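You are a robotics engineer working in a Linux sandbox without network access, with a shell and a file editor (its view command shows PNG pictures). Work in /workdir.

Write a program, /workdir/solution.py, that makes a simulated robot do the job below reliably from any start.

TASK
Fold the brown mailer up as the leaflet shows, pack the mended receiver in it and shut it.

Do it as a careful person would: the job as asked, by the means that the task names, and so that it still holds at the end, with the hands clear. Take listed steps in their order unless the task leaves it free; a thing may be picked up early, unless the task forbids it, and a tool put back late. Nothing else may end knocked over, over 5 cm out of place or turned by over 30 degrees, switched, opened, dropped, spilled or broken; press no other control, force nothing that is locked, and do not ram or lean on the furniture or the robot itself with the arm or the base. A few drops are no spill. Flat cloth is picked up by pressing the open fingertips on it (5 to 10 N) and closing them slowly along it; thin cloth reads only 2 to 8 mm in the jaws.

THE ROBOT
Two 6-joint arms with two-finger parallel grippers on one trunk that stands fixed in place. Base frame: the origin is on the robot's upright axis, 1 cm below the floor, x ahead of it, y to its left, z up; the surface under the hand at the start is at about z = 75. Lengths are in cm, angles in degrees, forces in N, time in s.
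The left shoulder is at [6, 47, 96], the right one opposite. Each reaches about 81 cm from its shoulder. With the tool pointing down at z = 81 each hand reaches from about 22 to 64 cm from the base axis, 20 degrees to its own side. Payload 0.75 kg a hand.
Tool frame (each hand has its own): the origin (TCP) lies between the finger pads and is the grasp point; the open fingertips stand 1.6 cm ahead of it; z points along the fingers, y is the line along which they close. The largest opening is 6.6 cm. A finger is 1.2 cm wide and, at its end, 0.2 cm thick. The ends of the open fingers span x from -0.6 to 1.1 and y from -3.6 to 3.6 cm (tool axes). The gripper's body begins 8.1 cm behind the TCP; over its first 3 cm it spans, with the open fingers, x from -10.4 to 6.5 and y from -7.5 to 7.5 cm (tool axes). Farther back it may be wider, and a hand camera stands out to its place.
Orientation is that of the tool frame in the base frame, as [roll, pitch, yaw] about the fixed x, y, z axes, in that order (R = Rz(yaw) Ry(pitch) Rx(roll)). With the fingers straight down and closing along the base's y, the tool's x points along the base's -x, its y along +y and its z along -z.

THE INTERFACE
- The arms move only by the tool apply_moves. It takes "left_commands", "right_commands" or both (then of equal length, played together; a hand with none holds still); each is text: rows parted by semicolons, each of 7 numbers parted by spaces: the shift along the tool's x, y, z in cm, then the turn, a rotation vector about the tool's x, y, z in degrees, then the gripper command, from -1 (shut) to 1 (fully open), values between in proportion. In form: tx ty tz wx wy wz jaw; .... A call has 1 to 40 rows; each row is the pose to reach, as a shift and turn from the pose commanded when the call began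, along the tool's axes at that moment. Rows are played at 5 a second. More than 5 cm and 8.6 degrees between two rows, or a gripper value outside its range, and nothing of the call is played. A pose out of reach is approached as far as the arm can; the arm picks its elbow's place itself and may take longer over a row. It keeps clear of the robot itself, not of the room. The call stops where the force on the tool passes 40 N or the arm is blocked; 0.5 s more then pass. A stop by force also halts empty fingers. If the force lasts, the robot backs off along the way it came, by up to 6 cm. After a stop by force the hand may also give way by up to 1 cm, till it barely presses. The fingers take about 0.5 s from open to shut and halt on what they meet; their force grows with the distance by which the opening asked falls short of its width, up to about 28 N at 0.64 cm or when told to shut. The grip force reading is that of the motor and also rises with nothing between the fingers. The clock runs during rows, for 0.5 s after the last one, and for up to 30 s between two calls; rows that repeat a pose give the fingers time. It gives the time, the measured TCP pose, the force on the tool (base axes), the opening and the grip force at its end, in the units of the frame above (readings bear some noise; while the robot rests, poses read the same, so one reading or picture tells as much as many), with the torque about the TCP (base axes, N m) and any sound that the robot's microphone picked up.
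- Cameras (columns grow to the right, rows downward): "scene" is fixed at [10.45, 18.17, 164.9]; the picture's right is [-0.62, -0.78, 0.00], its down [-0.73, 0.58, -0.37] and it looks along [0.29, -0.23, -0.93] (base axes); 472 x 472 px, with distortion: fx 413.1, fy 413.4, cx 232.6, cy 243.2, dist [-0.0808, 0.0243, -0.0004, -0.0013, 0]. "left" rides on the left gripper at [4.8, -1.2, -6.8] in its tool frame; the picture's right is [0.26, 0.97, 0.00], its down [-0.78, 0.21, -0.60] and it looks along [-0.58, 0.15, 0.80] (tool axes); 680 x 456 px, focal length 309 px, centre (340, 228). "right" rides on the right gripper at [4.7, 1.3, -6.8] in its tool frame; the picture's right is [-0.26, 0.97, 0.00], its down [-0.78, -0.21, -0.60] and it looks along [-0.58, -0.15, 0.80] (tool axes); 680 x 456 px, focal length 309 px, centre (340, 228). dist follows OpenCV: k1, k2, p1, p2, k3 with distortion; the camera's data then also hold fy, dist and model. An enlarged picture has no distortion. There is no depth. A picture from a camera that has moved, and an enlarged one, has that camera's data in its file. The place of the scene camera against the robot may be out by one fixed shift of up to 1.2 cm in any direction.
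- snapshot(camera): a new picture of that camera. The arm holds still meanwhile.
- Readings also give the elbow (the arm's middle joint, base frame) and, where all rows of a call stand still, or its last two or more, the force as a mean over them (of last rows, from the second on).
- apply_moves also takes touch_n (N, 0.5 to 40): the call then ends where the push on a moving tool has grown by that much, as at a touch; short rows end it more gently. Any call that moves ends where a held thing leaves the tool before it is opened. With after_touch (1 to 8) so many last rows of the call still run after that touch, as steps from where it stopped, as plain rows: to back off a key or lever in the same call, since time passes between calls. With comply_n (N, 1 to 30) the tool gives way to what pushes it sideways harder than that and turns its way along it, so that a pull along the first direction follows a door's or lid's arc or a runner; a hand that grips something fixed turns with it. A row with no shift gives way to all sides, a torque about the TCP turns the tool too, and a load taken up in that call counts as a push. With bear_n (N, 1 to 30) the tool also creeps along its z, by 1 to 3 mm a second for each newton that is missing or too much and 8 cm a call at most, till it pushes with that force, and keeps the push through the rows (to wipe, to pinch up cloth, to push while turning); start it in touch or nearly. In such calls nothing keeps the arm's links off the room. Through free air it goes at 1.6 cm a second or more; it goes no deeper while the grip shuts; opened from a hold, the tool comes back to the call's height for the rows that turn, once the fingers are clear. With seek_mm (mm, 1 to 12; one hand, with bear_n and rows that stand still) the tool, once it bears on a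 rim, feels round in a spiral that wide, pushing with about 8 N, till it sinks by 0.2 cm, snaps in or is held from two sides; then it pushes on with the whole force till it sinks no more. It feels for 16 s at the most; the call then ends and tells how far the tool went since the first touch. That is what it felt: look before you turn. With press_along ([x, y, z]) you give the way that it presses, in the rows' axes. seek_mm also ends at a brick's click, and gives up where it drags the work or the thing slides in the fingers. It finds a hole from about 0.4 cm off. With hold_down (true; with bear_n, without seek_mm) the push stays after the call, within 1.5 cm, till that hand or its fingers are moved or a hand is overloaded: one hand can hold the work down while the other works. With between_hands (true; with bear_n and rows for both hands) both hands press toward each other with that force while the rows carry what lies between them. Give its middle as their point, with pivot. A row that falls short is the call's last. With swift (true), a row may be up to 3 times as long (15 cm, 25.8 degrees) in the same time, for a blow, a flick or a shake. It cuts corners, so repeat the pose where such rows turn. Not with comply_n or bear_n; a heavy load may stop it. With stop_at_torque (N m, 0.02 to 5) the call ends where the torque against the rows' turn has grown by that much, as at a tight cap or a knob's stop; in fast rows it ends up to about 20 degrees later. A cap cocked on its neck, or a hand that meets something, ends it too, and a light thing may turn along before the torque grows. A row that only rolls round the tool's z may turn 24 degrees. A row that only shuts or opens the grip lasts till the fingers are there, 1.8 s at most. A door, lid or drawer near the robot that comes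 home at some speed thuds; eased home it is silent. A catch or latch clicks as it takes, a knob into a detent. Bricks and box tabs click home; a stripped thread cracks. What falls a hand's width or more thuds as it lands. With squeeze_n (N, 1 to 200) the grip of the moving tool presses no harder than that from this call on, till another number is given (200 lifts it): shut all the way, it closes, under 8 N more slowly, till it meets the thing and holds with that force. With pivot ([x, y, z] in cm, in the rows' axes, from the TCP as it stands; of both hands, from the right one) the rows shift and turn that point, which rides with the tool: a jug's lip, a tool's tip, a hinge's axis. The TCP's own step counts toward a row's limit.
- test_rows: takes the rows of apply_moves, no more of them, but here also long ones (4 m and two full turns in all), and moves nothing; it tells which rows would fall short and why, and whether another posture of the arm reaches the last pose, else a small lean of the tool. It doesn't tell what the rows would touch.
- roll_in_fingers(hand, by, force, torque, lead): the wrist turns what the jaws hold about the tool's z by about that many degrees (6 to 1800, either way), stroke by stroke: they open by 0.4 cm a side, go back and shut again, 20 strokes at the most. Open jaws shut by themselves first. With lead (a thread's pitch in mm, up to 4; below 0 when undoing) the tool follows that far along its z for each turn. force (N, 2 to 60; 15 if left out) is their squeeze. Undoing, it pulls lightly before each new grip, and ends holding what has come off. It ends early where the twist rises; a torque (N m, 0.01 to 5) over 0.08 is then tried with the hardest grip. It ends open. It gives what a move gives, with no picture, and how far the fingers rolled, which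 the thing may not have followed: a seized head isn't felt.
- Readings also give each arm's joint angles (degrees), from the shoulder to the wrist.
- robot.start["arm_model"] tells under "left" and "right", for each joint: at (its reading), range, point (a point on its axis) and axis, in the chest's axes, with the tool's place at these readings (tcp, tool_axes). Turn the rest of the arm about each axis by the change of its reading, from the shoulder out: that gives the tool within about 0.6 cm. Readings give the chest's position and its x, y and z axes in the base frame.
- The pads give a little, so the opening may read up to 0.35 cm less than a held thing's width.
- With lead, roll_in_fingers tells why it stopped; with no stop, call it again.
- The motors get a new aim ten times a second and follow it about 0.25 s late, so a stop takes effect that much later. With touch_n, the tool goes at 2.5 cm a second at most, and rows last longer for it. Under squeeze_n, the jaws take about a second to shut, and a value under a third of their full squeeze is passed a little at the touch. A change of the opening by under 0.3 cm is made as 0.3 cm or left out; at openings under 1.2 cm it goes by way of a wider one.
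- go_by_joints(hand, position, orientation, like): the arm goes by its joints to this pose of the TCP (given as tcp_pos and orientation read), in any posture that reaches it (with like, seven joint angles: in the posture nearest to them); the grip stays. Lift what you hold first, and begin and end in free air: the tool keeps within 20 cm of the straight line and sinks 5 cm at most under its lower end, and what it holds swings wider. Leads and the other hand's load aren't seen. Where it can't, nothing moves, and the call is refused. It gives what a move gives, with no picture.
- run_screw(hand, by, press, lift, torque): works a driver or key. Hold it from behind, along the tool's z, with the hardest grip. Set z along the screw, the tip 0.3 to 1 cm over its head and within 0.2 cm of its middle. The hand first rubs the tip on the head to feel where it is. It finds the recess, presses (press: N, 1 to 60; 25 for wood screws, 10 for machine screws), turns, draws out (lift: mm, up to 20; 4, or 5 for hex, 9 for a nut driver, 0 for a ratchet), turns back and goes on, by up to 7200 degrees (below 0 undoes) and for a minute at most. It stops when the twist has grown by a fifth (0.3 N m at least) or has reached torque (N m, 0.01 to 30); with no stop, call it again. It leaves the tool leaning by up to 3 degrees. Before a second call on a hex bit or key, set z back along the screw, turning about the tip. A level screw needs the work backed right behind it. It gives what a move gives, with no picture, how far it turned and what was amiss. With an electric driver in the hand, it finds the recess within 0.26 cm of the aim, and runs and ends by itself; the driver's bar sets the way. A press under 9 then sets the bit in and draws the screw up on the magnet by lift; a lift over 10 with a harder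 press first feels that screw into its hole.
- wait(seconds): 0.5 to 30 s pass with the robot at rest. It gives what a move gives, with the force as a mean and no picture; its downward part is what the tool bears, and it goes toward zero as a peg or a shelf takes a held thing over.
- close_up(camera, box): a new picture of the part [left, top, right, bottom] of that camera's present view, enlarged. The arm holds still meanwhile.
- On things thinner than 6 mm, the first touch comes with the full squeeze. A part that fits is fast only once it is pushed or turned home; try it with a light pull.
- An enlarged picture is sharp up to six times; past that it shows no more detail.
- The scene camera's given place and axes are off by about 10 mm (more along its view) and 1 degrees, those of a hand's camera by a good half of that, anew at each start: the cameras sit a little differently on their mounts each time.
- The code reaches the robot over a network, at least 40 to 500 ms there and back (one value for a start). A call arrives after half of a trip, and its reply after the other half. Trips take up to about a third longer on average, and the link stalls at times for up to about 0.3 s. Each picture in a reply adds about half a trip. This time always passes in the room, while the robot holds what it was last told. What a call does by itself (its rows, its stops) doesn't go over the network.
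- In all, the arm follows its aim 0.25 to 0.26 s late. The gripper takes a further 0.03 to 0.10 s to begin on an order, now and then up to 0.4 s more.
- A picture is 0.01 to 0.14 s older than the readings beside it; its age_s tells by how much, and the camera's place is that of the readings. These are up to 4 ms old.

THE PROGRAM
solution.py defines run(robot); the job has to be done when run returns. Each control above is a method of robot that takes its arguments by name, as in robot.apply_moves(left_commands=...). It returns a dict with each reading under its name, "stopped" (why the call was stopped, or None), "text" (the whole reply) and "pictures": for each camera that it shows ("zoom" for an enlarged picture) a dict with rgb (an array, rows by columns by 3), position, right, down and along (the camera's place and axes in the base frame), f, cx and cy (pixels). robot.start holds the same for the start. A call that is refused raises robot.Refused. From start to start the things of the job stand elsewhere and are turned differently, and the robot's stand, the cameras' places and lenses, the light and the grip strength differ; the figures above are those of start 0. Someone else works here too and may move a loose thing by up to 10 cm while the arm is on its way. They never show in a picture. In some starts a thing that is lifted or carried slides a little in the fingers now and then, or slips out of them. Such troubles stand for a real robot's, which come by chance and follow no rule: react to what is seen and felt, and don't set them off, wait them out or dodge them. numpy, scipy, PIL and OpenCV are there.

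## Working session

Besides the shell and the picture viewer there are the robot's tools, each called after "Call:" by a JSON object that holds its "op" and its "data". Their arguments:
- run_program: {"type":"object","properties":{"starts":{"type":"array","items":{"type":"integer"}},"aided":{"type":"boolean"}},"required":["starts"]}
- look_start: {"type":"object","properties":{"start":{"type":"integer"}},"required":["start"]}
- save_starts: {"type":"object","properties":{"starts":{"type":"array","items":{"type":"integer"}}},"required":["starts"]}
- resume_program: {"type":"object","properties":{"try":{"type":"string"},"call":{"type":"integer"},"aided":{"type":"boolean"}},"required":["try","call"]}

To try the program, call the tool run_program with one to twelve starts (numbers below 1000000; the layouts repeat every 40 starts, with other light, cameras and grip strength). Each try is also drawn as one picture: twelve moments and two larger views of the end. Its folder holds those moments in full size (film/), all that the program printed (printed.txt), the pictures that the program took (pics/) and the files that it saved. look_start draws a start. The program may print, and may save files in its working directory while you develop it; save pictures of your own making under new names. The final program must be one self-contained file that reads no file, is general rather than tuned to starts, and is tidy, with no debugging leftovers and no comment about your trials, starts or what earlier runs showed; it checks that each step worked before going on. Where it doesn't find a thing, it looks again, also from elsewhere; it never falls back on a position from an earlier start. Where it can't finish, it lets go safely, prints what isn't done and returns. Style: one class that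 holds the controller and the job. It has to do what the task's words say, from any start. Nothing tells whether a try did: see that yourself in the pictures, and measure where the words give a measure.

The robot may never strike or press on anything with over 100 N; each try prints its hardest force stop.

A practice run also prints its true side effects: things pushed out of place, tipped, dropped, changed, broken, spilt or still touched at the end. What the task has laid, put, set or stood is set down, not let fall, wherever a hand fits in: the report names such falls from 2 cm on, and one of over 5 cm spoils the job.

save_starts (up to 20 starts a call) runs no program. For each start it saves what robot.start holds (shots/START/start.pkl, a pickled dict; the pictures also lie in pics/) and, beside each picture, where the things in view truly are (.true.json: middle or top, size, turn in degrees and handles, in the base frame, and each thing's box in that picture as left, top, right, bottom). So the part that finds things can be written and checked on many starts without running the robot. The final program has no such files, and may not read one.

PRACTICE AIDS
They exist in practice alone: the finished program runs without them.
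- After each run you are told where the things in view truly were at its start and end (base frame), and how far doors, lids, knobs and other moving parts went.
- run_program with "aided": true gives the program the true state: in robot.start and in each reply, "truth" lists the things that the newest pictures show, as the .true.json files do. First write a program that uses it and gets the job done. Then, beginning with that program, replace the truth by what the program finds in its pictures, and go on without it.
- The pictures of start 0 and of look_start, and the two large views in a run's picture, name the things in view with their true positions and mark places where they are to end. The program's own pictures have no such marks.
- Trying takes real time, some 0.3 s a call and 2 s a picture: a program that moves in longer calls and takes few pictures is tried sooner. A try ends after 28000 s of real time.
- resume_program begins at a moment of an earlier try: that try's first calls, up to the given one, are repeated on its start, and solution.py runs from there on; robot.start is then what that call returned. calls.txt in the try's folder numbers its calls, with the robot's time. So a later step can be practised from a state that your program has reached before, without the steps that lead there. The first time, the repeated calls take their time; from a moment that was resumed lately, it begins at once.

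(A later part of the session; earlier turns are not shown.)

```bash
cd /workdir && cat dev/prim.py dev/exp_close.py dev/world.py
```

```text
from world import *
Z=np.array([0,0,1.]); U=np.array([1.,0,0]); V=np.array([0,1.,0])
A=lambda *a:np.array(a,float)
def radial(d,a): return np.cos(np.radians(a))*d+np.sin(np.radians(a))*Z
def ang(g,k): return g.T['brown mailer '+{b:a for a,b in SHORT.items()}[k]]['now']
def begin(robot):
    g=World(robot); g.setup(pickle.load(open('/workdir/dev/cal21.pkl','rb')),np.array([37.2,6.4,74.12]),rz(-94.8)); return g
def hold(g,h,u,v,R,F=14,j=1):
    g.go(**{h:[W(A(u,v,7),R,j,F=0),W(A(u,v,1))]},step=3); g.go(**{h:[W(A(u,v,.4)),W(F=-F*Z)]},step=.3)
def free(g,h,z=8):
    p=g.des[h][0]; g.go(**{h:[W(F=0),W(A(p[0],p[1],z))]},step=2)
def test(g,**k):
    a={}
    for h,(p,R,j) in k.items():
        Rw=g.M@R; t,Q=g.read(h,g.o+g.M@p-Rw@TIP,Rw); p0,R0=g.cmd[h]
        a[h+'_commands']=' '.join(f'{v:.4f}' for v in [*(R0.T@(t-p0)),*Rot.from_matrix(R0.T@Q).as_rotvec(degrees=True),j])
    return g.call('test_rows',**a)['text']
S={'left':-1,'right':1}
OTHER={'left':'right','right':'left'}
def drag(g,x,y,yaw,u=12,v=0):
    P={h:A(S[h]*u,v,.3) for h in H}
    g.go(**{h:[W(P[h]+7*Z,lean(h,25,0),-1,F=0),W(P[h]+.8*Z)] for h in H},step=3)
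    g.go(**{h:[W(P[h]),W(F=-8*Z)] for h in H},step=.3)
    P={h:A(*g.now(h)[0][:2],.3) for h in H}
    g.reframe(A(x,y,g.o[2]),rz(yaw)); e={h:P[h]-g.des[h][0] for h in H}
    g.go(**{h:W(P[h],lean(h,25,0),F=-8*Z+2.5*unit(e[h])) for h in H},step=.8)
    for i in range(3):
        e={h:(P[h]-g.now(h)[0])*[1,1,0] for h in H}; g.log('drag',e)
        if max(np.linalg.norm(x) for x in e.values())<.5: break
        g.go(**{h:W(g.des[h][0]+e[h]) for h in H},step=.3)
    g.go(**{h:[W(A(*g.now(h)[0][:2],.3),F=-5*Z),W(F=0),W(g.now(h)[0]+1.5*Z,n=2),W(P[h]+7*Z)] for h in H})
def edge_lift(g,h,c,d,L,R,J,f,top,push=7.5,down=13,rep=None,turn=None):
    """c: hinge point in line with the push, d: outward, L: distance of the edge"""
    o=OTHER[h]
    g.go(**{h:[W(c+(L+.5)*d+6*Z,R,J,f,0),W(c+(L+.5)*d+1*Z,R,J,f)]},step=3)
    g.go(**{h:[W(c+(L+.4)*d,R,J,f),W(F=-3*Z)]},step=.3); rep and rep('planted')
    g.go(**{h:[W(c+L*d,R,J,f,-2*d-3*Z),W(F=-push*d-2*Z)],o:[W(F=-down*Z+2*d),W(F=-down*Z+push*d)]},step=.2); rep and rep('pushed')
    for a in [5,*range(10,top+1,10)]:
        r=radial(d,a); Q=R if turn is None else rv(np.cross(d,Z),turn(a))@R
        g.go(**{h:W(c+L*r,Q,J,f,-push*r),o:W(F=-down*Z+(push-1.5)*d*np.cos(np.radians(a)))},step=.25,hold=0); rep and rep(a)
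def pinch_lift(g,h,c,d,L,R,top,down=15,N=6,span=6.05,drop=.16):
    """c: hinge point (z 0.15), d: outward, L: distance of the edge, R: upright tool"""
    ax=np.cross(d,Z); P=c+(L-span)*d+.15*Z
    def at(a,F,gap=None,dz=0,less=0):
        e=c+L*radial(d,a)-drop*radial(d,a+90)-P; t=np.degrees(np.arctan2(e[2],e@d)); gap=gap or np.linalg.norm(e)
        return W(P+unit(e)*gap/2+dz*Z,rv(ax,t)@R,(gap-less)/3.3-1,F=-F*Z)
    g.go(**{h:[at(0,0,6.6,5),at(0,0,6.6,1)]},step=3)
    for i in range(4):
        g.go(**{h:[at(0,0,6.6),at(0,down,6.6)]},step=.3)
        g.go(**{h:at(0,down,less=.8)},hold=4,squeeze_n=N); gap=g.r[h+'_finger_gap']; grip=g.r[h+'_grip_force']
        g.go(**{h:[at(a,down,less=span-gap+.6) for a in range(10,top+1,10)]},turn=4.5,hold=0)
        ok=g.r[h+'_grip_force']>1.5; g.log(' pinch',gap,grip,g.r[h+'_finger_gap'],g.r[h+'_grip_force'],g.angles())
        g.go(**{h:[at(top,3,6.6),at(top,0,6.6,1.5),at(0,0,6.6,4)]},squeeze_n=200); g.log('  free',g.angles())
        if ok: return True
        g.snap(h); g.relocate(); g.go(**{h:at(0,0,6.6,1)})

def wedge_wall(g,h,sv,rep):
    s=S[h]; o=OTHER[h]; d=sv*V; c=A(0,5.15*sv,.15); R=lean(h,55,0)
    def at(a,u,r=4.2,R=R,off=.45): return W(c+s*u*U+r*radial(d,a)-off*radial(d,a+90),R,-1)
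    hold(g,o,-2*s,-1*sv,lean(o,50,0),10,-1)
    g.go(**{h:[W(A(s*15,9.2*sv,7),R,-1),W(A(s*13.6,9.0*sv,1.5))]},step=3)
    g.go(**{h:[W(A(s*13.2,9.0*sv,.55))]},step=.4); rep('low')
    g.go(**{h:[W(A(s*10,9.1*sv,.6))]},step=.4); rep('in')
    g.go(**{h:[W(A(s*7.7,9.2*sv,.7))]},step=.4); rep('under'); g.look('under')
    for a,u in ((30,7.5),(45,7.2),(60,7),(75,6.7),(90,6.5),(105,6.3),(120,6.3),(135,6.3)):
        g.go(**{h:at(a,u)},step=.5,hold=0); rep(a)
    g.look('135')
    g.go(**{o:[W(F=0),W(g.des[o][0]+A(-2*s,0,1)),W(A(-16*s,0,3))]},step=2); rep('unheld')
    for a in (150,160,170):
        g.go(**{h:at(a,6.3,R=lean(h,45,0))},step=.5,hold=0); rep(a)
    g.look('170')
    g.go(**{h:[at(a,6.3) for a in (150,130,110,90,70)]},step=.8); rep('rel')
    g.go(**{h:[at(60,16),W(A(s*18,7*sv,9))]},step=2); g.look('done'); g.relocate()

def low(R): return -np.sign(R[2,1])
def dig(g,h,c,d,L,R,top,push=5,rep=None):
    """lift a flat flap by its edge with the lower finger"""
    f=low(R); z0=(.21*abs(R[2,1])-.15)*Z
    g.go(**{h:[W(c+(L+.6)*d+4*Z,R,1,f,0),W(c+(L+.4)*d+Z,R,1,f)]},step=3)
    g.go(**{h:[W(c+(L+.3)*d+z0,R,1,f),W(F=-2*Z),W(c+L*d+z0,R,1,f,-push*d-1.5*Z)]},step=.3)
    g.go(**{h:[W(c+L*radial(d,a)+z0,R,1,f,-push*radial(d,a)) for a in np.linspace(0,top,6)[1:]]},step=.2); rep and rep('dug')
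    g.go(**{h:[W(F=0),W(c+(L+.7)*radial(d,top),R,1,f)]},step=.5); rep and rep('let go')
def raise_wall(g,h,sv,rep,top=95):
    s=S[h]; d=sv*V; c=A(0,5.15*sv,.15); R=lean(h,61,0,-90*sv); f=low(R)
    dig(g,h,A(7.99*s,7.0*sv,.15),s*U,4.69,lean(h,10,0,-90*sv),27,4,rep=rep)
    g.go(**{h:[W(A(13.4*s,7.9*sv,1.2),R,1,f)]}); g.go(**{h:[W(A(13.2*s,7.9*sv,.33),R,1,f)]},step=.3); rep('low')
    g.go(**{h:[W(A(11.5*s,8.1*sv,.35),R,1,f)]},step=.4); rep('in')
    g.go(**{h:[W(A(9.5*s,8.8*sv,.5),R,1,f),W(A(7.6*s,9.2*sv,.55),rz(12*s*sv)@R,1,f)]},step=.4); rep('in')
    def at(a,u=7.3,k=0,r=4.1,off=.3): return W(c+s*u*U+r*radial(d,a)-off*radial(d,a+90),rz(12*s*sv)@lean(h,61-7*a/90,0,-sv*max(0,90-a)),1,f,k*(.8+.025*a)*radial(d,a+90))
    for a,u in ((15,7.5),(25,7.4),(40,7.4),(55,7.4),(70,7.3),(85,7.3),(top,7.3)):
        g.go(**{h:at(a,u,1)},step=.5); rep(a)
        if ang(g,'BW' if sv>0 else 'FW')<a-20: raise RuntimeError('lost')
    g.look('up')
    g.go(**{h:[at(80),at(65),at(50),at(50,14.5)]},step=1); rep('out')
    g.go(**{h:W(A(s*18,7*sv,9))},step=2)
def overfold(g,h,sv,rep,top=168):
    s=S[h]; o=OTHER[h]; d=sv*V; c=A(0,5.15*sv,.15)
    def at(a,u=6.3,k=0,r=4.2,off=.45): return W(c+s*u*U+r*radial(d,a)-off*radial(d,a+90),rz(s*sv*np.interp(a,[90,130],[20,0]))@lean(h,np.interp(a,[120,165],[52,40]),0),-1,0,k*(.4+.028*a)*radial(d,a+90))
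    g.go(**{h:[W(A(s*17,10*sv,7),at(30)['R'],-1),at(25,14)]},step=2)
    g.go(**{h:[at(25,9),at(35,7.5),at(50,6.6)]},step=.6); rep('behind')
    for a in (65,80,95,110,125,135): g.go(**{h:at(a,k=min(1,(a-45)/50))},step=.5,hold=0); rep(a)
    g.look('135')
    g.go(**{o:[W(F=0),W(g.des[o][0]+A(-2*s,0,1)),W(A(-17*s,g.des[o][0][1],2))]},step=2); rep('unheld')
    for a in (150,160,top): g.go(**{h:at(a,k=1)},step=.5,hold=0); rep(a)
    g.look('top')
    g.go(**{h:[at(a) for a in (150,130,110,90,70)]},step=.8); rep('rel')
    g.go(**{h:[at(60,16),W(A(s*18,7*sv,9))]},step=2); g.look('done'); g.relocate()
def guarded(f):
    def run(robot):
        try: f(robot)
        except Exception as e:
            import traceback; print('ABORT',repr(e),[f'{t.name}:{t.lineno}' for t in traceback.extract_tb(e.__traceback__)])
        for g in LAST: g.save()
    return run
def check(h,w,angs,o=A(39.7,1,74.1),M=rz(-90),lim=.8):
    R=w['R']; j=w['j']; p=w['p']-R[:,1]*w['f']*(j+1)*1.65; q=ik(h,o+M@p-M@R@TIP,M@R)
    Q=(np.vstack(box.hand_parts(h,(j+1)*3.3))@R.T+p)@M.T+[o[0],0,0]
    return f"{h[0]} q{None if q is None else q.round(0)} leaf{(60+.27*Q[:,2]-Q[:,0]).min():.0f} body{np.where(Q[:,2]<15,Q[:,0],99).min()-17.7:.0f} "+box.card_clear(h,p,R,(j+1)*3.3,angs,lim)
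def wall_grip(h,sv,a,j,psi=40,back=0,F=0):
    s=S[h]; d=sv*V; R=rv(np.cross(d,Z),a-90)@lean(h,90-psi,0)
    return W(A(6.6*s,5.15*sv,.15)+4.0*radial(d,a)-back*R[:,2],R,j,0,F)
def wall_press(h,sv,a,k=0,off=.45,u=4,r=4.2):
    s=S[h]; d=sv*V; R=rv(np.cross(d,Z),np.interp(a,[90,165],[-35,20]))@lean(h,25,0)
    return W(A(u*s,5.15*sv,.15)+r*radial(d,a)-off*radial(d,a+90),R,-1,0,-k*Z)
def mix(a,keys,Rs): return Slerp(keys,Rot.from_matrix(Rs))(np.clip(a,keys[0],keys[-1])).as_matrix()
def wall_push(h,sv,a,k=0,off=.2,u=6.7,r=4.1,back=0,ar=None):
    s=S[h]; d=sv*V; ar=a if ar is None else ar
    flat=lambda a:rv(np.cross(d,Z),a-90)@lean(h,55,0)
    R=mix(ar,[30,90,125,168],[flat(32),flat(80),rz(50*s*sv)@lean(h,42,0),rz(65*s*sv)@lean(h,20,0)])
    M=k*.28*(.44*a+6)/r
    return W(A(u*s,5.15*sv,.15)+r*radial(d,a)-off*radial(d,a+90)-back*R[:,2],R,1,-s*sv,M*(radial(d,a+90)-np.interp(a,[120,160],[.7,.3])*radial(d,a)))
import sys; sys.path.insert(0,'/workdir/dev')
from job import *
@guarded
def run(robot):
    g=resume(robot,'089_start21/state223'); h='right'; o='left'; rep0=reporter(g,h,only='LID tk'); g.relocate()
    def rep(x):
        l,t=ang(g,'LID'),ang(g,'tk'); c=tuck_point(l,t,0)+g.M.T@(A(*g.T['brown mailer']['centre'])-g.o)-.15*Z; e=g.tip(h,1)-c; a=g.tip(h,-1)-c
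        rep0(f"{x} B{e@radial(V,90+l+t):.1f},{e@radial(V,l+t):.1f} A{-a@radial(V,90+l):.1f},{a@radial(V,l):.1f} gap{g.r[h+'_finger_gap']} {g.r[h+'_grip_force']}")
    g.go(right=W(A(24,0,14))); grip_front(g,o,3.7,8,35,3.4); carry(g,o,38,-6,-90); drop_front(g,o); g.go(left=W(A(-20,-3,10))); g.look('moved'); g.relocate()
    w=ridge_way(h,5,42,5,6); g.go(**{h:[W(A(18,0,21)),W(w['p']+2*Z,w['R'],w['j']),w]},step=2.5); g.look('ready')
    for l,t,f,gp,F in ((6,65,7,5.6,4),(8,95,10,5,4),(16,118,12,4.6,4),(20,120,12,None,1),(32,120,0,None,1.5),(45,120,-12,None,2),(58,120,-24,None,2),(68,120,-33,None,2)):
        g.go(**{h:ridge_way(h,l,t,f,gp,-F*Z,3.6 if t<100 else 3.3)},step=.6,hold=0); rep((l,t))
        if l in (20,68): g.look('l')
    for l,f,gp,F in ((72,-28,4.2,3),(80,-20,5.6,4),(90,-10,5.6,8)):
        g.go(**{h:lid_press(h,l,f,gp,F,3.3)},step=.6); rep(l)
    g.look('shut'); g.go(**{h:[W(F=0),W(A(3,-2,14)),W(A(18,-2,14))]}); g.look('free'); g.call('wait',seconds=20); g.look('later')
from lib import *
from kin import *
from vis import *
import box
np.set_printoptions(precision=2,suppress=True,linewidth=200)
CAM=lambda m:np.column_stack([m['right'],m['down'],m['along']])
def calibrate(h,shots,o,M,log=print):
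    mx=fit_mount(h,[p['rgb'] for p,_ in shots])[0]; mc=moved(nominal_cam(h),mx); D=[]
    for p,r in shots:
        t=np.array(r[h+'_tcp_pos']); R=Rot.from_euler('xyz',r[h+'_orientation'],degrees=True).as_matrix(); q=q6(r,h)
        p=dict(p,position=t+R@mc['position'],**{k:R@mc[k] for k in('right','down','along')})
        f=fit_cam(p,o,M,t)
        if f is None or f[1]<100 or f[2]>.4: continue
        m=moved(p,f[0],t); D.append((q,t,R,m['position'],CAM(m),jac(h,q),grav(h,q)))
    def f(x):
        out=[]
        for q,t,R,mp,mR,J,g in D:
            t2,R2=apply(x,t,R,J,g)
            out+=[*(t2+R2@mc['position']-mp)/.06,*Rot.from_matrix(R2@CAM(mc)@mR.T).as_rotvec(degrees=True)/.15]
        return np.r_[out,x/np.r_[[1.]*6,[.15]*3,[.5]*3,[.3]*6]]
    x=least_squares(f,np.zeros(18)).x
    log(h,len(D),x,(f(x)[:-18].reshape(-1,6)*np.r_[[.06]*3,[.15]*3]).std(0))
    return x,mc
def apply(x,t,R,J,g):
    d=J@np.radians(x[:6]+x[12:18]*g); Rt=Rot.from_rotvec(d[3:]).as_matrix()@R
    return t+d[:3]+Rt@x[6:9],Rt@Rot.from_rotvec(x[9:12],degrees=True).as_matrix()
def lean(h,out,fwd,spin=0):
    """tool axes in the mailer frame: body leans to own side by out, toward the lid by fwd; spin 0: jaws along v, camera on own side"""
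    s=-SIDE[h]; z=-unit([s*np.tan(np.radians(out)),np.tan(np.radians(fwd)),1])
    return frame(z,rz(s*spin)@[0,-s,0])

TIP=np.array([.28,0,1.6])
SAG=np.array([0,.16,.12,.7,.7,0]); W0=np.array([.15,.3,.25,.17,.2,.17]); W1=np.array([0,.08,.09,0,0,0])
COMP=np.degrees(1/np.array([43,265,227,78,37,10.4]))
def W(p=None,R=None,j=None,f=0,F=None,n=None): return dict(p=p,R=R,j=j,f=f,F=F,n=n)
class World(Rig):
    """poses are fingertip poses in the mailer frame"""
    def setup(s,cal,o=None,M=None):
        s.cal=cal; s.o,s.M=s.truth_frame() if o is None else (o,M); s.des={}; s.F={h:np.zeros(3) for h in H}; s.sg={}; s.qd={}
        for h in H:
            s.sync(h,[38,30*SIDE[h],95],rz(-90)@lean(h,20,0)); s.des[h]=s.now(h); s.sg[h]=np.zeros(6); s.qd[h]=q6(s.r,h)
    def true(s,h,t,R):
        q=ik(h,t,R)
        if q is None: raise RuntimeError(f'{h} cannot reach {t}')
        return apply(s.cal[h][0],t,R,jac(h,q),grav(h,q))
    def read(s,h,t,R):
        a,A=t,R
        for _ in range(2): b,B=s.true(h,a,A); a=a+t-b; A=R@B.T@A
        return a,A
    def now(s,h):
        t,R=s.true(h,*s.meas(h)); return s.M.T@(t+R@TIP-s.o),s.M.T@R
    def tip(s,h,f=0):
        p,R=s.now(h); return p+R[:,1]*f*s.r[h+'_finger_gap']/2
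    def go(s,step=1.5,turn=6.,hold=1,**k):
        """waypoint: dict(p,R,j,f,F,n)"""
        ways={h:k.pop(h) for h in H if h in k}
        ways={h:[w] if isinstance(w,dict) else w for h,w in ways.items()}
        still=None
        if len(ways)==1:
            (h,w),=ways.items(); o=H[h=='left']
            if s.F[o][2]<-5 and getattr(s,'brace',1): still=o; ways[o]=[W(F=None if t['F'] is None else np.r_[-.8*(t['F']*np.ones(3))[:2],s.F[o][2]]) for t in w]
        rows={h:[] for h in ways}; cur={h:(*s.des[h],s.jaw[h],s.F[h]) for h in ways}
        for i in range(max(len(w) for w in ways.values())):
            tg={}; n=1
            for h,w in ways.items():
                t=w[min(i,len(w)-1)]
                p,R,j,F=(cur[h][j] if t.get(c) is None else np.asarray(t[c],float) for j,c in enumerate('pRjF'))
                if t.get('f'): p=p-R[:,1]*t['f']*(j+1)*1.65
                tg[h]=(p,R,j,F*np.ones(3))
                n=max(n,t.get('n') or 1,int(np.ceil(np.linalg.norm(p-cur[h][0])/step-1e-6)),int(np.ceil(np.degrees(Rot.from_matrix(cur[h][1].T@R).magnitude())/turn-1e-6)),int(np.ceil(np.linalg.norm(F-cur[h][3])/3)),int(np.ceil(abs(j-cur[h][2])/.5)))
            far=max(np.linalg.norm(tg[h][0]-cur[h][0]) for h in ways)/n
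            for h in ways:
                w=Rot.from_matrix(cur[h][1].T@tg[h][1]).as_rotvec()
                for j in [*range(1,n),*([n-.45,n-.2,n-.07] if far>.9 and i==max(len(w) for w in ways.values())-1 else []),n]:
                    f=j/n; m=lambda i:cur[h][i]*(1-f)+tg[h][i]*f
                    rows[h].append((m(0),cur[h][1]@Rot.from_rotvec(w*f).as_matrix(),float(np.clip(m(2),-1,1)),m(3)))
            cur=tg
        out={}; N=len(next(iter(rows.values())))
        c=min(box.clearance({h:(*rows[h][i][:2],(rows[h][i][2]+1)*3.3) if h in rows else (*s.des[h],(s.jaw[h]+1)*3.3) for h in H},s.o,s.M) for i in range(N-1,-1,-4))
        if c[0]<.6: s.log('  clearance',s.n+1,round(c[0],1),c[1])
        if c[0]<-.1 and 'leaflet' not in c[1]: raise RuntimeError('clash')
        for h in rows:
            out[h]=[]; warned=False
            for p,R,j,F in rows[h]+[rows[h][-1]]*hold:
                Rw=s.M@R; q=ik(h,*s.read(h,s.o+s.M@p-Rw@TIP,Rw)); g=grav(h,q); Fw=s.M@F/100
                if (q[4]<8 or abs(q[5])>170) and not warned: s.log('  wrist',h,p,q); warned=True
                tq=COMP*(jac(h,q).T@np.r_[Fw,np.cross(Rw@TIP,Fw)])
                s.sg[h]=np.clip(s.sg[h]+(h!=still)*(q+tq-s.qd[h])/.05,-1,1); s.qd[h]=q+tq
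                out[h].append((*fk(h,q-SAG*g+s.sg[h]*(W0+W1*abs(g))+tq),j))
            s.des[h]=cur[h][:2]; s.F[h]=cur[h][3]
        return s.play(out,**k)
    def reframe(s,o,M):
        for h in H: s.des[h]=(M.T@(s.o+s.M@s.des[h][0]-o),M.T@s.M@s.des[h][1]); s.F[h]=M.T@s.M@s.F[h]
        s.o,s.M=o,M
    def relocate(s):
        P={'front wall':(0,-5.15),'back wall':(0,5.15),'left outer wall':(-8.32,0),'right outer wall':(8.32,0)}
        a=[(0,0)]; b=[s.T['brown mailer']['centre'][:2]]
        for k,p in P.items():
            if 'brown mailer '+k in s.seen: a.append(p); b.append(s.T['brown mailer '+k]['pivot'][:2])
        a=np.array(a,float)@[1,1j]; b=np.array(b)@[1,1j]; z=((b-b.mean())*(a-a.mean()).conj()).sum()+30*np.exp(1j*np.radians(s.T['brown mailer']['yaw'])); z/=abs(z); c=b.mean()-z*a.mean()
        s.reframe(np.array([c.real,c.imag,s.o[2]]),rz(np.degrees(np.angle(z))))
    def load_est(s,h):
        """force the tip exerts, from the joints' deflection"""
        q=ik(h,*s.meas(h)); g=grav(h,q); e=ik(h,*s.cmd[h])+SAG*g-q; J=jac(h,q); w=W0+W1*abs(g)
        A=COMP[:,None]*(J[:3].T+np.cross(J[3:].T,s.meas(h)[1]@TIP))/100
        return s.M.T@np.linalg.lstsq(A/w[:,None],e/w-s.sg[h],rcond=None)[0]
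    def look(s,tag,p=(0,0,2),half=16,f=(0,0),cam=None):
        if cam: s.snap(cam)
        else: s.zoom(s.o+s.M@np.array(p,float),half)
        s.log(s.n,tag,*[f"{h[0].upper()}{s.tip(h,f[i]).round(1)} e{(s.now(h)[0]-s.des[h][0]).round(1)} F{s.load_est(h).round(1)}".replace('  ',' ').replace('[ ','[') for i,h in enumerate(H)],s.angles())
        s.rec[-1]['view']=dict(tag=tag,hands={h:(*s.now(h),s.r[h+'_finger_gap']) for h in H},T=dict(s.T),o=s.o,M=s.M)
        s.keep(); s.save()
    def keep(s):
        pickle.dump({k:getattr(s,k) for k in('cmd','jaw','cal','o','M','n','T','des','sg','qd','r','F')},open(f'state{s.n}.pkl','wb'))
    def load(s,f):
        for k,v in pickle.load(open(f,'rb')).items(): setattr(s,k,v)
LAST=[]
def resume(robot,f):
    d=pickle.load(open('/workdir/runs/'+f+'.pkl','rb'))
    if 'left_tcp_pos' not in robot.start: robot.start={**d['r'],**robot.start}
    g=World(robot); LAST[:]=[g]; g.load('/workdir/runs/'+f+'.pkl'); return g
```

```bash
cd /workdir && cat dev/lib.py dev/ana.py dev/box.py dev/draw.py show tmp/mont.py; cat solution.py; ls runs | tail -5; ls runs/092_start21 shots/0 shots/0/*
```

```text
import numpy as np, json, pickle, cv2, time
from scipy.spatial.transform import Rotation as Rot, Slerp
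H=('left','right')
def unit(v): v=np.asarray(v,float); return v/np.linalg.norm(v)
def rz(a): return Rot.from_euler('z',a,degrees=True).as_matrix()
def rv(axis,a): return Rot.from_rotvec(unit(axis)*np.radians(a)).as_matrix()
DOWN=np.diag([-1.,1,-1])
def frame(z,y):
    z=unit(z); y=np.asarray(y,float); y=unit(y-z*(y@z)); return np.column_stack([np.cross(y,z),y,z])
def project(pic,P):
    d=np.atleast_2d(P)-pic['position']
    z=d@pic['along']; x=d@pic['right']/z; y=d@pic['down']/z
    if 'dist' in pic:
        k1,k2,p1,p2,k3=pic['dist']; r=x*x+y*y; s=1+k1*r+k2*r*r+k3*r**3
        x,y=x*s+2*p1*x*y+p2*(r+2*x*x), y*s+p1*(r+2*y*y)+2*p2*x*y
    return np.column_stack([pic['f']*x+pic['cx'],pic.get('fy',pic['f'])*y+pic['cy']])
SHORT={'front wall':'FW','back wall':'BW','left front ear':'lfe','right front ear':'rfe','left back ear':'lbe','right back ear':'rbe','left outer wall':'LO','left wall top':'LT','left inner wall':'LI','right outer wall':'RO','right wall top':'RT','right inner wall':'RI','lid':'LID','left lid wing':'lw','right lid wing':'rw','tuck flap':'tk'}
class Rig:
    def __init__(s,robot):
        s.robot=robot; s.r=robot.start; s.logf=open('log.txt','w'); s.n=0; s.rec=[]
        s.cmd={h:s.meas(h) for h in H}; s.jaw={h:float(np.clip(s.r[h+'_finger_gap']/3.3-1,-1,1)) for h in H}
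        s.T={}; s.note(s.r); s.scene=s.r.get('pictures',{}).get('scene')
    def log(s,*a): print(*a,file=s.logf,flush=True)
    def note(s,r):
        s.seen=set()
        for t in r.get('truth') or []: s.T[t['name']]=t; s.seen.add(t['name'])
    def call(s,name,**k):
        r=getattr(s.robot,name)(**k); s.n+=1; s.note(r)
        if 'left_tcp_pos' in r: s.r=r
        return r
    def meas(s,h): return np.array(s.r[h+'_tcp_pos']),Rot.from_euler('xyz',s.r[h+'_orientation'],degrees=True).as_matrix()
    def force(s,h): return np.array(s.r.get(h+'_mean force',s.r[h+'_contact_force']))
    def angles(s):
        m=s.T.get('brown mailer',{})
        return ' '.join(f"{v}={s.T['brown mailer '+k]['now']:.0f}" for k,v in SHORT.items() if 'brown mailer '+k in s.seen and abs(s.T['brown mailer '+k]['now'])>=1.5)+f" | {m.get('centre')} {m.get('yaw')} t{m.get('tilt')}"+('' if 'brown mailer' in s.seen else '(old)')
    def play(s,rows,**k):
        """rows: {hand:[(p,R,jaw)]} equal length"""
        import re
        n=len(next(iter(rows.values()))); i=0
        while i<n:
            a={}
            for h,L in rows.items():
                p0,R0=s.cmd[h]
                a[h+'_commands']=';'.join(' '.join(f'{v:.4f}' for v in [*(R0.T@(p-p0)),*Rot.from_matrix(R0.T@R).as_rotvec(degrees=True),j]) for p,R,j in L[i:i+40])
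            r=s.call('apply_moves',**a,**k)
            extra=[l for l in r['text'].split('\n') if not l.startswith(('clock','left_','right_','chest','left joints','right joints','stops so far','stopped in'))]
            if extra or r['stopped'] and 'left the tool' not in r['stopped']: s.log('  !!',s.n,(r['stopped'] or '')[:70],extra)
            slip='left the tool' in (r['stopped'] or '')
            i=i+int(re.search(r'row (\d+)',r['stopped'])[1]) if slip else min(n,i+40)
            for h,L in rows.items():
                p,R,j=L[i-1]; s.jaw[h]=j; s.cmd[h]=(np.array(p,float),R)
            if slip:
                for h in H: s.sync(h,*s.cmd[h])
                continue
            s.rec.append(dict(n=s.n,cmd=dict(s.cmd),jaw=dict(s.jaw),r={k:v for k,v in r.items() if k!='pictures'}))
            if r['stopped']: s.save(); raise RuntimeError('stopped')
            if any('out of reach' in l for l in extra): s.save(); raise RuntimeError('short')
        return r
    def path(s,step=2.0,turn=7.0,hold=0,**k):
        ways={h:k.pop(h) for h in H if h in k}
        ways={h:[w] if isinstance(w,tuple) else w for h,w in ways.items()}
        rows={h:[] for h in ways}; cur={h:(*s.cmd[h],s.jaw[h]) for h in ways}
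        for i in range(max(len(w) for w in ways.values())):
            tg={}; n=1
            for h,w in ways.items():
                t=list(w[min(i,len(w)-1)])+[None]*2
                tg[h]=tuple(cur[h][j] if t[j] is None else np.asarray(t[j],float) for j in range(3))
                n=max(n,int(np.ceil(np.linalg.norm(tg[h][0]-cur[h][0])/step-1e-6)),int(np.ceil(np.degrees(Rot.from_matrix(cur[h][1].T@tg[h][1]).magnitude())/turn-1e-6)))
            for h in ways:
                w=Rot.from_matrix(cur[h][1].T@tg[h][1]).as_rotvec()
                for j in range(1,n+1):
                    f=j/n; rows[h].append((cur[h][0]*(1-f)+tg[h][0]*f,cur[h][1]@Rot.from_rotvec(w*f).as_matrix(),float(np.clip(cur[h][2]*(1-f)+tg[h][2]*f,-1,1))))
            cur=tg
        for h in rows: rows[h]+=[rows[h][-1]]*hold
        return s.play(rows,**k)
    def sync(s,h,p,R):
        r=s.call('go_by_joints',hand=h,position=[float(v) for v in p],orientation=[float(v) for v in Rot.from_matrix(R).as_euler('xyz',degrees=True)]); s.cmd[h]=(np.array(p,float),R); return r
    def snap(s,cam):
        r=s.call('snapshot',camera=cam); p=r['pictures'][cam]
        if cam=='scene': s.scene=p
        s.rec.append(dict(n=s.n,cam=cam,cmd=dict(s.cmd),jaw=dict(s.jaw),r={k:v for k,v in s.r.items() if k!='pictures'},truth=r.get('truth')))
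        return p
    def zoom(s,P,half):
        if s.scene is None: s.snap('scene')
        c=project(s.scene,P)[0]; w=half*s.scene['f']/((np.array(P)-s.scene['position'])@s.scene['along']); w=min(w,235)
        c=np.clip(c,w,471-w)
        r=s.call('close_up',camera='scene',box=[int(c[0]-w),int(c[1]-w),int(c[0]+w),int(c[1]+w)])
        s.rec.append(dict(n=s.n,cam='zoom',cmd=dict(s.cmd),jaw=dict(s.jaw),r={k:v for k,v in s.r.items() if k!='pictures'},truth=r.get('truth')))
        return r['pictures']['zoom']
    def truth_frame(s):
        m=s.T['brown mailer']; c=np.array(m['centre']); y=m['yaw']
        a=s.T.get('brown mailer left outer wall'); b=s.T.get('brown mailer right outer wall')
        if a and b:
            d=np.array(b['pivot'])-a['pivot']; y2=np.degrees(np.arctan2(d[1],d[0]))
            if abs(y2-y)<1: y=(y+y2)/2
        return c-[0,0,0.15],rz(y)
    def save(s): pickle.dump(s.rec,open('rec.pkl','wb'))
import sys; sys.path.insert(0,'/workdir/dev'); sys.path.insert(0,'/workdir/tmp')
from lib import *
from mont import mont
import glob,os
def load(f):
    p={k:(np.array(v) if isinstance(v,list) else v) for k,v in json.load(open(f[:-4]+'.json')).items()}
    p['rgb']=cv2.imread(f)[:,:,::-1].copy(); p['file']=f; return p
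def pics(run):
    fs=[f for f in sorted(glob.glob(run+'/pics/*.png')) if not os.path.basename(f).startswith('000')]
    rec=[r for r in pickle.load(open(run+'/rec.pkl','rb')) if 'cam' in r]
    fs=fs[-len(rec):]
    return [dict(load(f),rec=r) for f,r in zip(fs,rec)]
def pose(r,h): return np.array(r[h+'_tcp_pos']),Rot.from_euler('xyz',r[h+'_orientation'],degrees=True).as_matrix()
def rect(pic,o,a,b,ra,rb,ppc,grid=1):
    A,B=np.meshgrid(np.arange(ra[0],ra[1],1/ppc),np.arange(rb[1],rb[0],-1/ppc))
    uv=project(pic,o+A.reshape(-1,1)*a+B.reshape(-1,1)*b).reshape(*A.shape,2).astype(np.float32)-0.5
    im=cv2.remap(pic['rgb'][:,:,::-1].copy(),uv[...,0],uv[...,1],cv2.INTER_CUBIC)
    if grid:
        o2=im.copy()
        for x in range(int(np.ceil(ra[0])),int(ra[1])+1,grid):
            X=int(round((x-ra[0])*ppc)); cv2.line(o2,(X,0),(X,9999),(0,255,0) if x%5 else (0,0,255)); cv2.putText(im,str(x),(X+2,12),0,.4,(255,255,255));cv2.putText(o2,str(x),(X+2,12),0,.4,(255,255,255))
        for y in range(int(np.ceil(rb[0])),int(rb[1])+1,grid):
            Y=int(round((rb[1]-y)*ppc)); cv2.line(o2,(0,Y),(9999,Y),(0,255,0) if y%5 else (0,0,255)); cv2.putText(im,str(y),(2,Y-2),0,.4,(255,255,255));cv2.putText(o2,str(y),(2,Y-2),0,.4,(255,255,255))
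        im=cv2.addWeighted(im,.7,o2,.3,0)
    return im
import numpy as np
from lib import rv,rz
from scipy.spatial import ConvexHull
def sym(h): return h+[(-u,v) for u,v in h[::-1] if u!=0]
def mir(h): return h+[(u,-v) for u,v in h[::-1]]
EAR=[(7.99,5.45),(12.25,5.45),(12.68,5.9),(12.68,8.65),(10.2,10.1),(7.99,10.25)]
WING=[(7.21,10.65),(7.9,10.8),(8.6,11.15),(9.25,11.65),(10.15,12.65),(11.0,13.95),(11.57,15.0),(11.57,18.25),(7.21,19.85)]
PAN={'base':(None,None,None,sym([(8.32,-5.15),(8.32,5.15)])),
 'FW':('base',(0,-5.15),(-1,0),sym([(0,-9.35),(.55,-9.5),(.95,-9.9),(1.12,-10.45),(8,-10.45),(8,-5.15)])),
 'BW':('base',(0,5.15),(1,0),sym([(8,5.15),(8,10.46)])),
 'LID':('BW',(0,10.46),(1,0),sym([(7.25,10.46),(7.25,20.4)])),
 'tk':('LID',(0,20.4),(1,0),sym([(6.75,20.4),(6.75,22.95),(6.58,23.8),(6.1,24.5),(5.39,24.98),(4.5,25.15)]))}
for s,l,L in ((1,'r','R'),(-1,'l','L')):
    m=lambda P:[(s*u,v) for u,v in P][::s]
    PAN[l+'fe']=('FW',(7.99*s,0),(0,-s),m([(u,-v) for u,v in EAR[::-1]])); PAN[l+'be']=('BW',(7.99*s,0),(0,-s),m(EAR)); PAN[l+'w']=('LID',(7.21*s,0),(0,-s),m(WING))
    PAN[L+'O']=('base',(8.32*s,0),(0,-s),m(mir([(8.32,-5.15),(8.85,-5.32),(13.63,-5.32)])))
    PAN[L+'T']=(L+'O',(13.63*s,0),(0,-s),m(mir([(13.63,-4.9),(14.31,-4.87)])))
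    PAN[L+'I']=(L+'T',(14.31*s,0),(0,-s),m(mir([(14.31,-4.87),(19.33,-4.57),(19.33,-1.15),(19.63,-.8)])))
def frames(ang):
    F={'base':(np.eye(3),np.zeros(3))}
    for n,(par,pv,ax,_) in PAN.items():
        if par:
            R=rv([*ax,0],ang.get(n,0)); c=np.array([*pv,.15]); A,t=F[par]; F[n]=(A@R,t+A@(c-R@c))
    return F
def polys(ang,z=.15):
    return {n:np.column_stack([PAN[n][3],np.full(len(PAN[n][3]),z)])@R.T+t for n,(R,t) in frames(ang).items()}
def bx(x,y,z): return np.array([(a,b,c) for a in x for b in y for c in z],float)
def hand_parts(h,gap):
    """convex parts in tool axes, origin at the fingertips"""
    f=np.vstack([bx((-.2,.78),(0,.21),(1.6,)),bx((-2.0,1.85),(.46,2.3),(-3.6,)),bx((-2.65,2.7),(.6,2.6),(-5,)),bx((-2,2),(.65,2.6),(-7.6,))])+[0,gap/2,0]
    cy=-1.4 if h=='left' else 1.4
    P=[f,f*[1,-1,1],bx((-3.2,2),(-7.5,7.5),(-8.1,-10.8)),bx((4.2,6.5),(cy-1.1,cy+1.1),(-7,-9.4)),bx((-11,-5.5),(-2.4,2.4),(-10.5,-15)),bx((-3,3),(-3,3),(-10.8,-22))]
    return [p-[.28,0,1.6] for p in P]
import functools
@functools.lru_cache(None)
def hulls(h,gap):
    out=[]
    for P in hand_parts(h,gap):
        C=ConvexHull(P); E={tuple(sorted((t[i],t[i-1]))) for t in C.simplices for i in range(3)}
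        out.append((np.vstack([np.linspace(P[a],P[b],int(np.linalg.norm(P[a]-P[b])/.7)+2) for a,b in E]),np.unique(C.equations.round(4),axis=0)))
    return out
NAMES=['f+','f-','rail','cam','dummy','body']
def inside(Q,h,p,R,gap):
    q=(Q-p)@R; return min(((q@e[:,:3].T+e[:,3]).max(1).min(),NAMES[i]) for i,(_,e) in enumerate(hulls(h,round(gap*2)/2)))
def clearance(hands,O=None,M=None):
    out=[]
    for h,o in (('left','right'),('right','left')):
        p,R,gap=hands[h]
        for i,(P,_) in enumerate(hulls(h,round(gap*2)/2)):
            Q=P@R.T+p; d,n=inside(Q,o,*hands[o]); out.append((d,f'{h} {NAMES[i]}/{n}'))
            if i>1: out.append((Q[:,2].min(),f'{h} {NAMES[i]}/table'))
            if O is not None: out.append(((60+.27*Q[:,2]-(Q@M.T+O)[:,0]).min(),f'{h} {NAMES[i]}/leaflet'))
    return min(out)
import cv2
@functools.lru_cache(None)
def cloud(n):
    P=np.array(PAN[n][3],float); out=[np.linspace(a,b,int(np.linalg.norm(a-b)/.25)+2) for a,b in zip(P,np.roll(P,-1,0))]
    G=np.stack(np.meshgrid(*[np.arange(P[:,i].min(),P[:,i].max(),.35) for i in (0,1)]),-1).reshape(-1,2)
    out.append(np.array([g for g in G if cv2.pointPolygonTest(P.astype(np.float32),tuple(g),False)>0]).reshape(-1,2))
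    Q=np.vstack(out); return np.column_stack([Q,np.full(len(Q),.15)])
def card_clear(h,p,R,gap,ang,lim=.8):
    out=[]
    for n,(A,t) in frames(ang).items():
        Q=cloud(n)@A.T+t; q=(Q-p)@R
        for i,(_,e) in enumerate(hulls(h,round(gap*10)/10)):
            D=(q@e[:,:3].T+e[:,3]).max(1)-.15
            if D.min()<lim: out.append((round(float(D.min()),2),n,NAMES[i],round(float(-q[D.argmin(),2]),1)))
    for i,(P,_) in enumerate(hulls(h,round(gap*10)/10)):
        z=(P@R.T+p)[:,2].min()
        if z<lim: out.append((round(float(z),2),'table',NAMES[i],0))
    return ' '.join(f'{n}/{a}@{d}:{c}' for c,n,a,d in sorted(out))
import sys; sys.path.insert(0,'/workdir/dev')
from ana import *
from box import *
def render(ang,hands,eye,at=(0,0,5),half=14,S=300,pose=(np.eye(3),np.zeros(3)),tag='',nparts=4):
    d=-unit(eye); r=unit(np.cross(d,[0,1e-3,1])); u=np.cross(r,d); B=np.array([r,-u,d]); k=S/2/half
    im=np.full((S,S,3),150,np.float32); Z=np.full((S,S),1e9); X,Y=np.meshgrid(np.arange(S),np.arange(S))
    def face(P,col,edge=False):
        q=(P-at)@B.T; q[:,:2]=q[:,:2]*k+S/2
        nn=sum(np.cross(a,b) for a,b in zip(P-P[0],np.roll(P,-1,0)-P[0])); nn=unit(nn)
        n=sum(np.cross(a,b) for a,b in zip(q-q[0],np.roll(q,-1,0)-q[0]))
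        m=np.zeros((S,S),np.uint8); pts=[(q[:,:2]*16).astype(np.int32)]; cv2.fillPoly(m,pts,1,8,4)
        if edge: cv2.polylines(m,pts,True,2,1,8,4)
        yy,xx=np.nonzero(m)
        z=np.clip(q[0,2]-(n[0]*(xx-q[0,0])+n[1]*(yy-q[0,1]))/(n[2]+1e-9),q[:,2].min(),q[:,2].max()); e=m[yy,xx]==2; z=z-e*.1
        w=z<Z[yy,xx]; Z[yy[w],xx[w]]=z[w]; im[yy[w],xx[w]]=np.array(col)*(.6+.4*abs(nn@unit([.3,.5,.8])))*np.where(e[w],.3,1)[:,None]
    for n,P in polys(ang).items(): face(P@pose[0].T+pose[1],(90,220,160) if n[-1]=='e' and n!='base' else (110,170,225) if n[-1] not in 'Iwk' else (150,150,255),True)
    for h,(p,R,gap) in hands.items():
        for part in hand_parts(h,gap)[:nparts]:
            Q=part@R.T+p
            for t in ConvexHull(Q).simplices: face(Q[t],(130,70,60) if h=='left' else (60,60,120))
    im=im.astype(np.uint8); cv2.putText(im,tag,(3,14),0,.45,(0,0,0)); return im
def view(v,eye,**k):
    T=v['T']; ang={b:T['brown mailer '+a]['now'] for a,b in SHORT.items() if 'brown mailer '+a in T}; m=T['brown mailer']
    return render(ang,v['hands'],eye,pose=(v['M'].T@rz(m['yaw']),v['M'].T@(np.array(m['centre'])-[0,0,.15]-v['o'])),tag=v['tag'],**k)
if __name__=='__main__':
    run=sorted(glob.glob('/workdir/runs/*'),key=lambda s:int(s.split('/')[-1].split('_')[0]))[-1] if sys.argv[1]=='-' else sys.argv[1]
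    V=[r['view'] for r in pickle.load(open(run+'/rec.pkl','rb')) if 'view' in r]
    V=eval('V['+sys.argv[2]+']'); eyes=[eval(a) for a in sys.argv[3:]]
    mont([view(v,e) for v in V for e in eyes],'/workdir/tmp/b.png',6)
#!/bin/bash
# show [cols] [width] [run] : log + montage of the latest run
R=${3:-$(ls -d runs/* | sort -V | tail -1)}; echo $R; sed "s/  */ /g; s/\[ /[/g" $R/log.txt | cut -c1-300; tail -5 $R/printed.txt
python3 tmp/mont.py tmp/a.png ${1:-5} ${2:-320} $(ls $R/pics/*.png | grep -v /000_ | tail -${N:-3})
import sys,numpy as np,cv2
def mont(files,out,cols=4,w=None,label=True):
    ims=[cv2.imread(f) if isinstance(f,str) else f for f in files]
    if w: ims=[cv2.resize(i,(w,int(i.shape[0]*w/i.shape[1])),interpolation=cv2.INTER_AREA) for i in ims]
    H=max(i.shape[0] for i in ims);W=max(i.shape[1] for i in ims)
    rows=(len(ims)+cols-1)//cols
    M=np.zeros((rows*H,cols*W,3),np.uint8)
    for k,i in enumerate(ims):
        i=i.copy()
        if label and isinstance(files[k],str): cv2.putText(i,files[k].split('/')[-1][:-4],(3,14),0,0.5,(0,255,255),1)
        M[k//cols*H:k//cols*H+i.shape[0],k%cols*W:k%cols*W+i.shape[1]]=i
    cv2.imwrite(out,M)
if __name__=='__main__':
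    mont(sys.argv[4:],sys.argv[1],int(sys.argv[2]),int(sys.argv[3]) or None)
import sys; sys.path.insert(0,'/workdir/dev')
from job import *
@guarded
def run(robot):
    g=resume(robot,'020_start21/state10'); h='left'; d=-V
    g.go(left=W(A(-8,-4,5),lean(h,0,0)))
    for j in (.4,1):
      for t in (-10,-14,-18):
        for x in np.arange(38,30,-.5):
            g.reframe(A(x,3,g.o[2]),rz(-90)); R=rv(np.cross(d,Z),t)@lean(h,0,0); f=np.sign(R[:,1]@d)
            p=A(-2.2,-10.85,.15)-R[:,1]*f*(j+1)*1.65
            s=test(g,left=(p,R,j))
            if 'short' in s: break
        g.log(j,t,x,s[:200],check(h,W(p,R,j),{},g.o,g.M,-9))
088_start21
089_start21
090_start21
091_start21
092_start21
shots/0/start.pkl

runs/092_start21:
calls.txt
film
film.png
log.txt
pics
printed.txt
rec.pkl
solution.py

shots/0:
pics
start.pkl

shots/0/pics:
000_left.json
000_left.png
000_left.true.json
000_right.json
000_right.png
000_right.true.json
000_scene.json
000_scene.png
000_scene.true.json
```

```bash
cd /workdir && for r in 080 082 083 084 085 089; do echo "== $r"; tail -n +3 runs/${r}_start21/solution.py; done; echo; tail -n +2 runs/005_start21/solution.py
```

```text
== 080
@guarded
def run(robot):
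    g=resume(robot,'020_start21/state10'); h='left'; o='right'; rep=reporter(g,h)
    g.go(left=W(A(-20,0,14))); g.look('start'); g.relocate()
    hold(g,o,1,0,lean('right',25,0),10,1); shift(g,o,38.5,0,-90); g.look('A'); g.relocate()
    hold(g,o,3,2.9,lean('right',42,0),16,-.25)
    front_wall(g,h,lambda t:t in('first','second','pressed') and rep(t))
    g.go(left=W(A(-19,0,10))); free(g,o); g.look('FW'); g.relocate()
    under_lid(g,h,rep); g.look('side'); g.relocate()
    set_lid_wall(g,h,rep); g.look('BW B'); g.relocate()
== 082
@guarded
def run(robot):
    g=resume(robot,'080_start21/state40'); h='left'; o='right'; rep=reporter(g,h); g.relocate()
    under_lid(g,h,rep); g.look('side'); g.relocate()
    set_lid_wall(g,h,rep); g.look('BW B'); g.relocate()
    rep=reporter(g,h,only='FW BW lfe lbe LO LT LI')
    grip_front(g,o); g.look('held'); g.relocate()
    fold_ear(g,h,1,rep,150,3); fold_ear(g,h,-1,rep,145,3); erect_back(g,h,rep); g.look('ears'); g.relocate()
    side_wall(g,h,rep); g.go(left=W(A(-20,0,12))); g.look('done')
== 083
@guarded
def run(robot):
    g=resume(robot,'082_start21/state105'); h='left'; o='right'; rep=reporter(g,h,only='FW BW lbe LO LT LI'); g.relocate()
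    R=lambda t:rep((t,g.r[h+'_finger_gap'],g.r[h+'_grip_force'],g.r[h+'_contact_force']))
    w=lambda t,gap,j:W(A(-8.47+gap/2,-2,2.3+gap/2*np.sin(np.radians(t))),rv(U,20)@lean(h,t,0,-90),j)
    g.go(left=w(-3,2.3,2.3/3.3-1),turn=4); R('pre')
    for t,gap in ((-3,1.8),(1,1.6),(5,1.3),(9,1.1),(13,1.1),(6,1),(0,1),(-3,1)):
        g.go(left=w(t,gap,-1),turn=2,hold=2,squeeze_n=12); R(t)
    g.go(**{h:[W(j=-.2,n=3),W(g.des[h][0]-6*g.des[h][1][:,2],rv(V,-10)@g.des[h][1])]},squeeze_n=200); rep('off')
    g.go(left=W(A(-20,0,12))); g.look('end')
== 084
@guarded
def run(robot):
    g=resume(robot,'083_start21/state118'); h='left'; o='right'; rep=reporter(g,h,only='FW BW LO LT LI'); g.relocate()
    press_top(g,h,rep); drop_front(g,o); g.go(right=W(A(18,-2,10))); g.look('one'); g.relocate()
    h,o=o,h; rep=reporter(g,h,only='FW BW rfe rbe RO RT RI')
    grip_front(g,o); g.look('held'); g.relocate()
    fold_ear(g,h,1,rep,150,3); fold_ear(g,h,-1,rep,145,3); erect_back(g,h,rep); g.look('ears'); g.relocate()
    side_wall(g,h,rep); drop_front(g,o); g.go(left=W(A(-18,-2,10))); g.look('done')
== 085
@guarded
def run(robot):
    g=resume(robot,'084_start21/state159'); h='left'; o='right'; rep=reporter(g,h,only='FW BW LO LT LI'); g.relocate()
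    grip_front(g,o); g.look('held'); g.relocate()
    reroll(g,h,rep); drop_front(g,o); g.go(right=W(A(18,-2,10))); g.look('done'); g.snap('scene')
== 089
@guarded
def run(robot):
    g=resume(robot,'087_start21/state209'); h='left'; g.call('wait',seconds=4)
    g.go(**{h:[flap_turn(h,a) for a in (135,110,85,65)]+[flap_turn(h,65,back=8)]},step=1)
    h='right'; o='left'; rep=reporter(g,h,only='LID lw rw tk'); g.relocate()
    drop_front(g,h); g.go(right=W(A(18,-2,11))); rep('free')
    grip_front(g,o,3.7,8,35,3.4); rep('held'); fold_wing(g,h,rep); drop_front(g,o); g.look('wings'); g.relocate()
    close_lid(g,h,rep)

from lib import *
def run(robot):
    g=Rig(robot); o,M=g.truth_frame(); W=lambda *p:o+M@np.array(p,float)
    park={'left':(np.array([36,35,104.]),DOWN,1),'right':(np.array([38,-32,104.]),DOWN,1)}
    g.path(**park)
    g.snap('scene')
    for p in [(0,7,0)]: g.zoom(W(*p),24)
    for p in [(-12,-3,0),(12,-3,0),(0,-3,0),(-10,9,0),(10,9,0),(-6,19,0),(6,19,0)]: g.zoom(W(*p),10)
    c=g.scene['position']; P=np.array([38,0,110.]); d=unit(P-c)
    z=unit(np.array([0,1,0])-d*d[1])
    for y,j in ((d,-1),(np.cross(z,d),-1),(np.cross(z,d),1)):
        R=frame(z,y)
        if j==-1 and y is d: R=frame(z,-y)
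        g.path(right=(P,R,j),hold=3); g.zoom(P-z*6,10); g.zoom(P-z*2,5)
    g.path(right=park['right'])
    for h,sg in (('left',1),('right',-1)):
        for p,yaw,tilt,j in [((30,8,100),0,0,1),((30,8,92),0,0,1),((30,14,88),-40,0,1),((34,22,86),-80,0,1),((34,22,86),-80,0,-1),((34,22,90),-80,30,1),((34,22,84),-60,40,1),((30,12,84),-20,25,1),((42,22,88),-120,20,1),((30,8,92),0,0,1)]:
            R=rz(sg*yaw)@rv([0,1,0],-tilt)@DOWN
            p=np.array(p)*[1,sg,1]+[0,3,0]
            g.path(**{h:(p,R,j)},hold=2); g.snap(h)
            g.log(h,g.n,(g.meas(h)[0]-p).round(2),Rot.from_matrix(g.meas(h)[1]@R.T).as_rotvec(degrees=True).round(1),g.force(h),g.r[h+'_joint angles'])
        g.path(**{h:park[h]})
    g.save()
```

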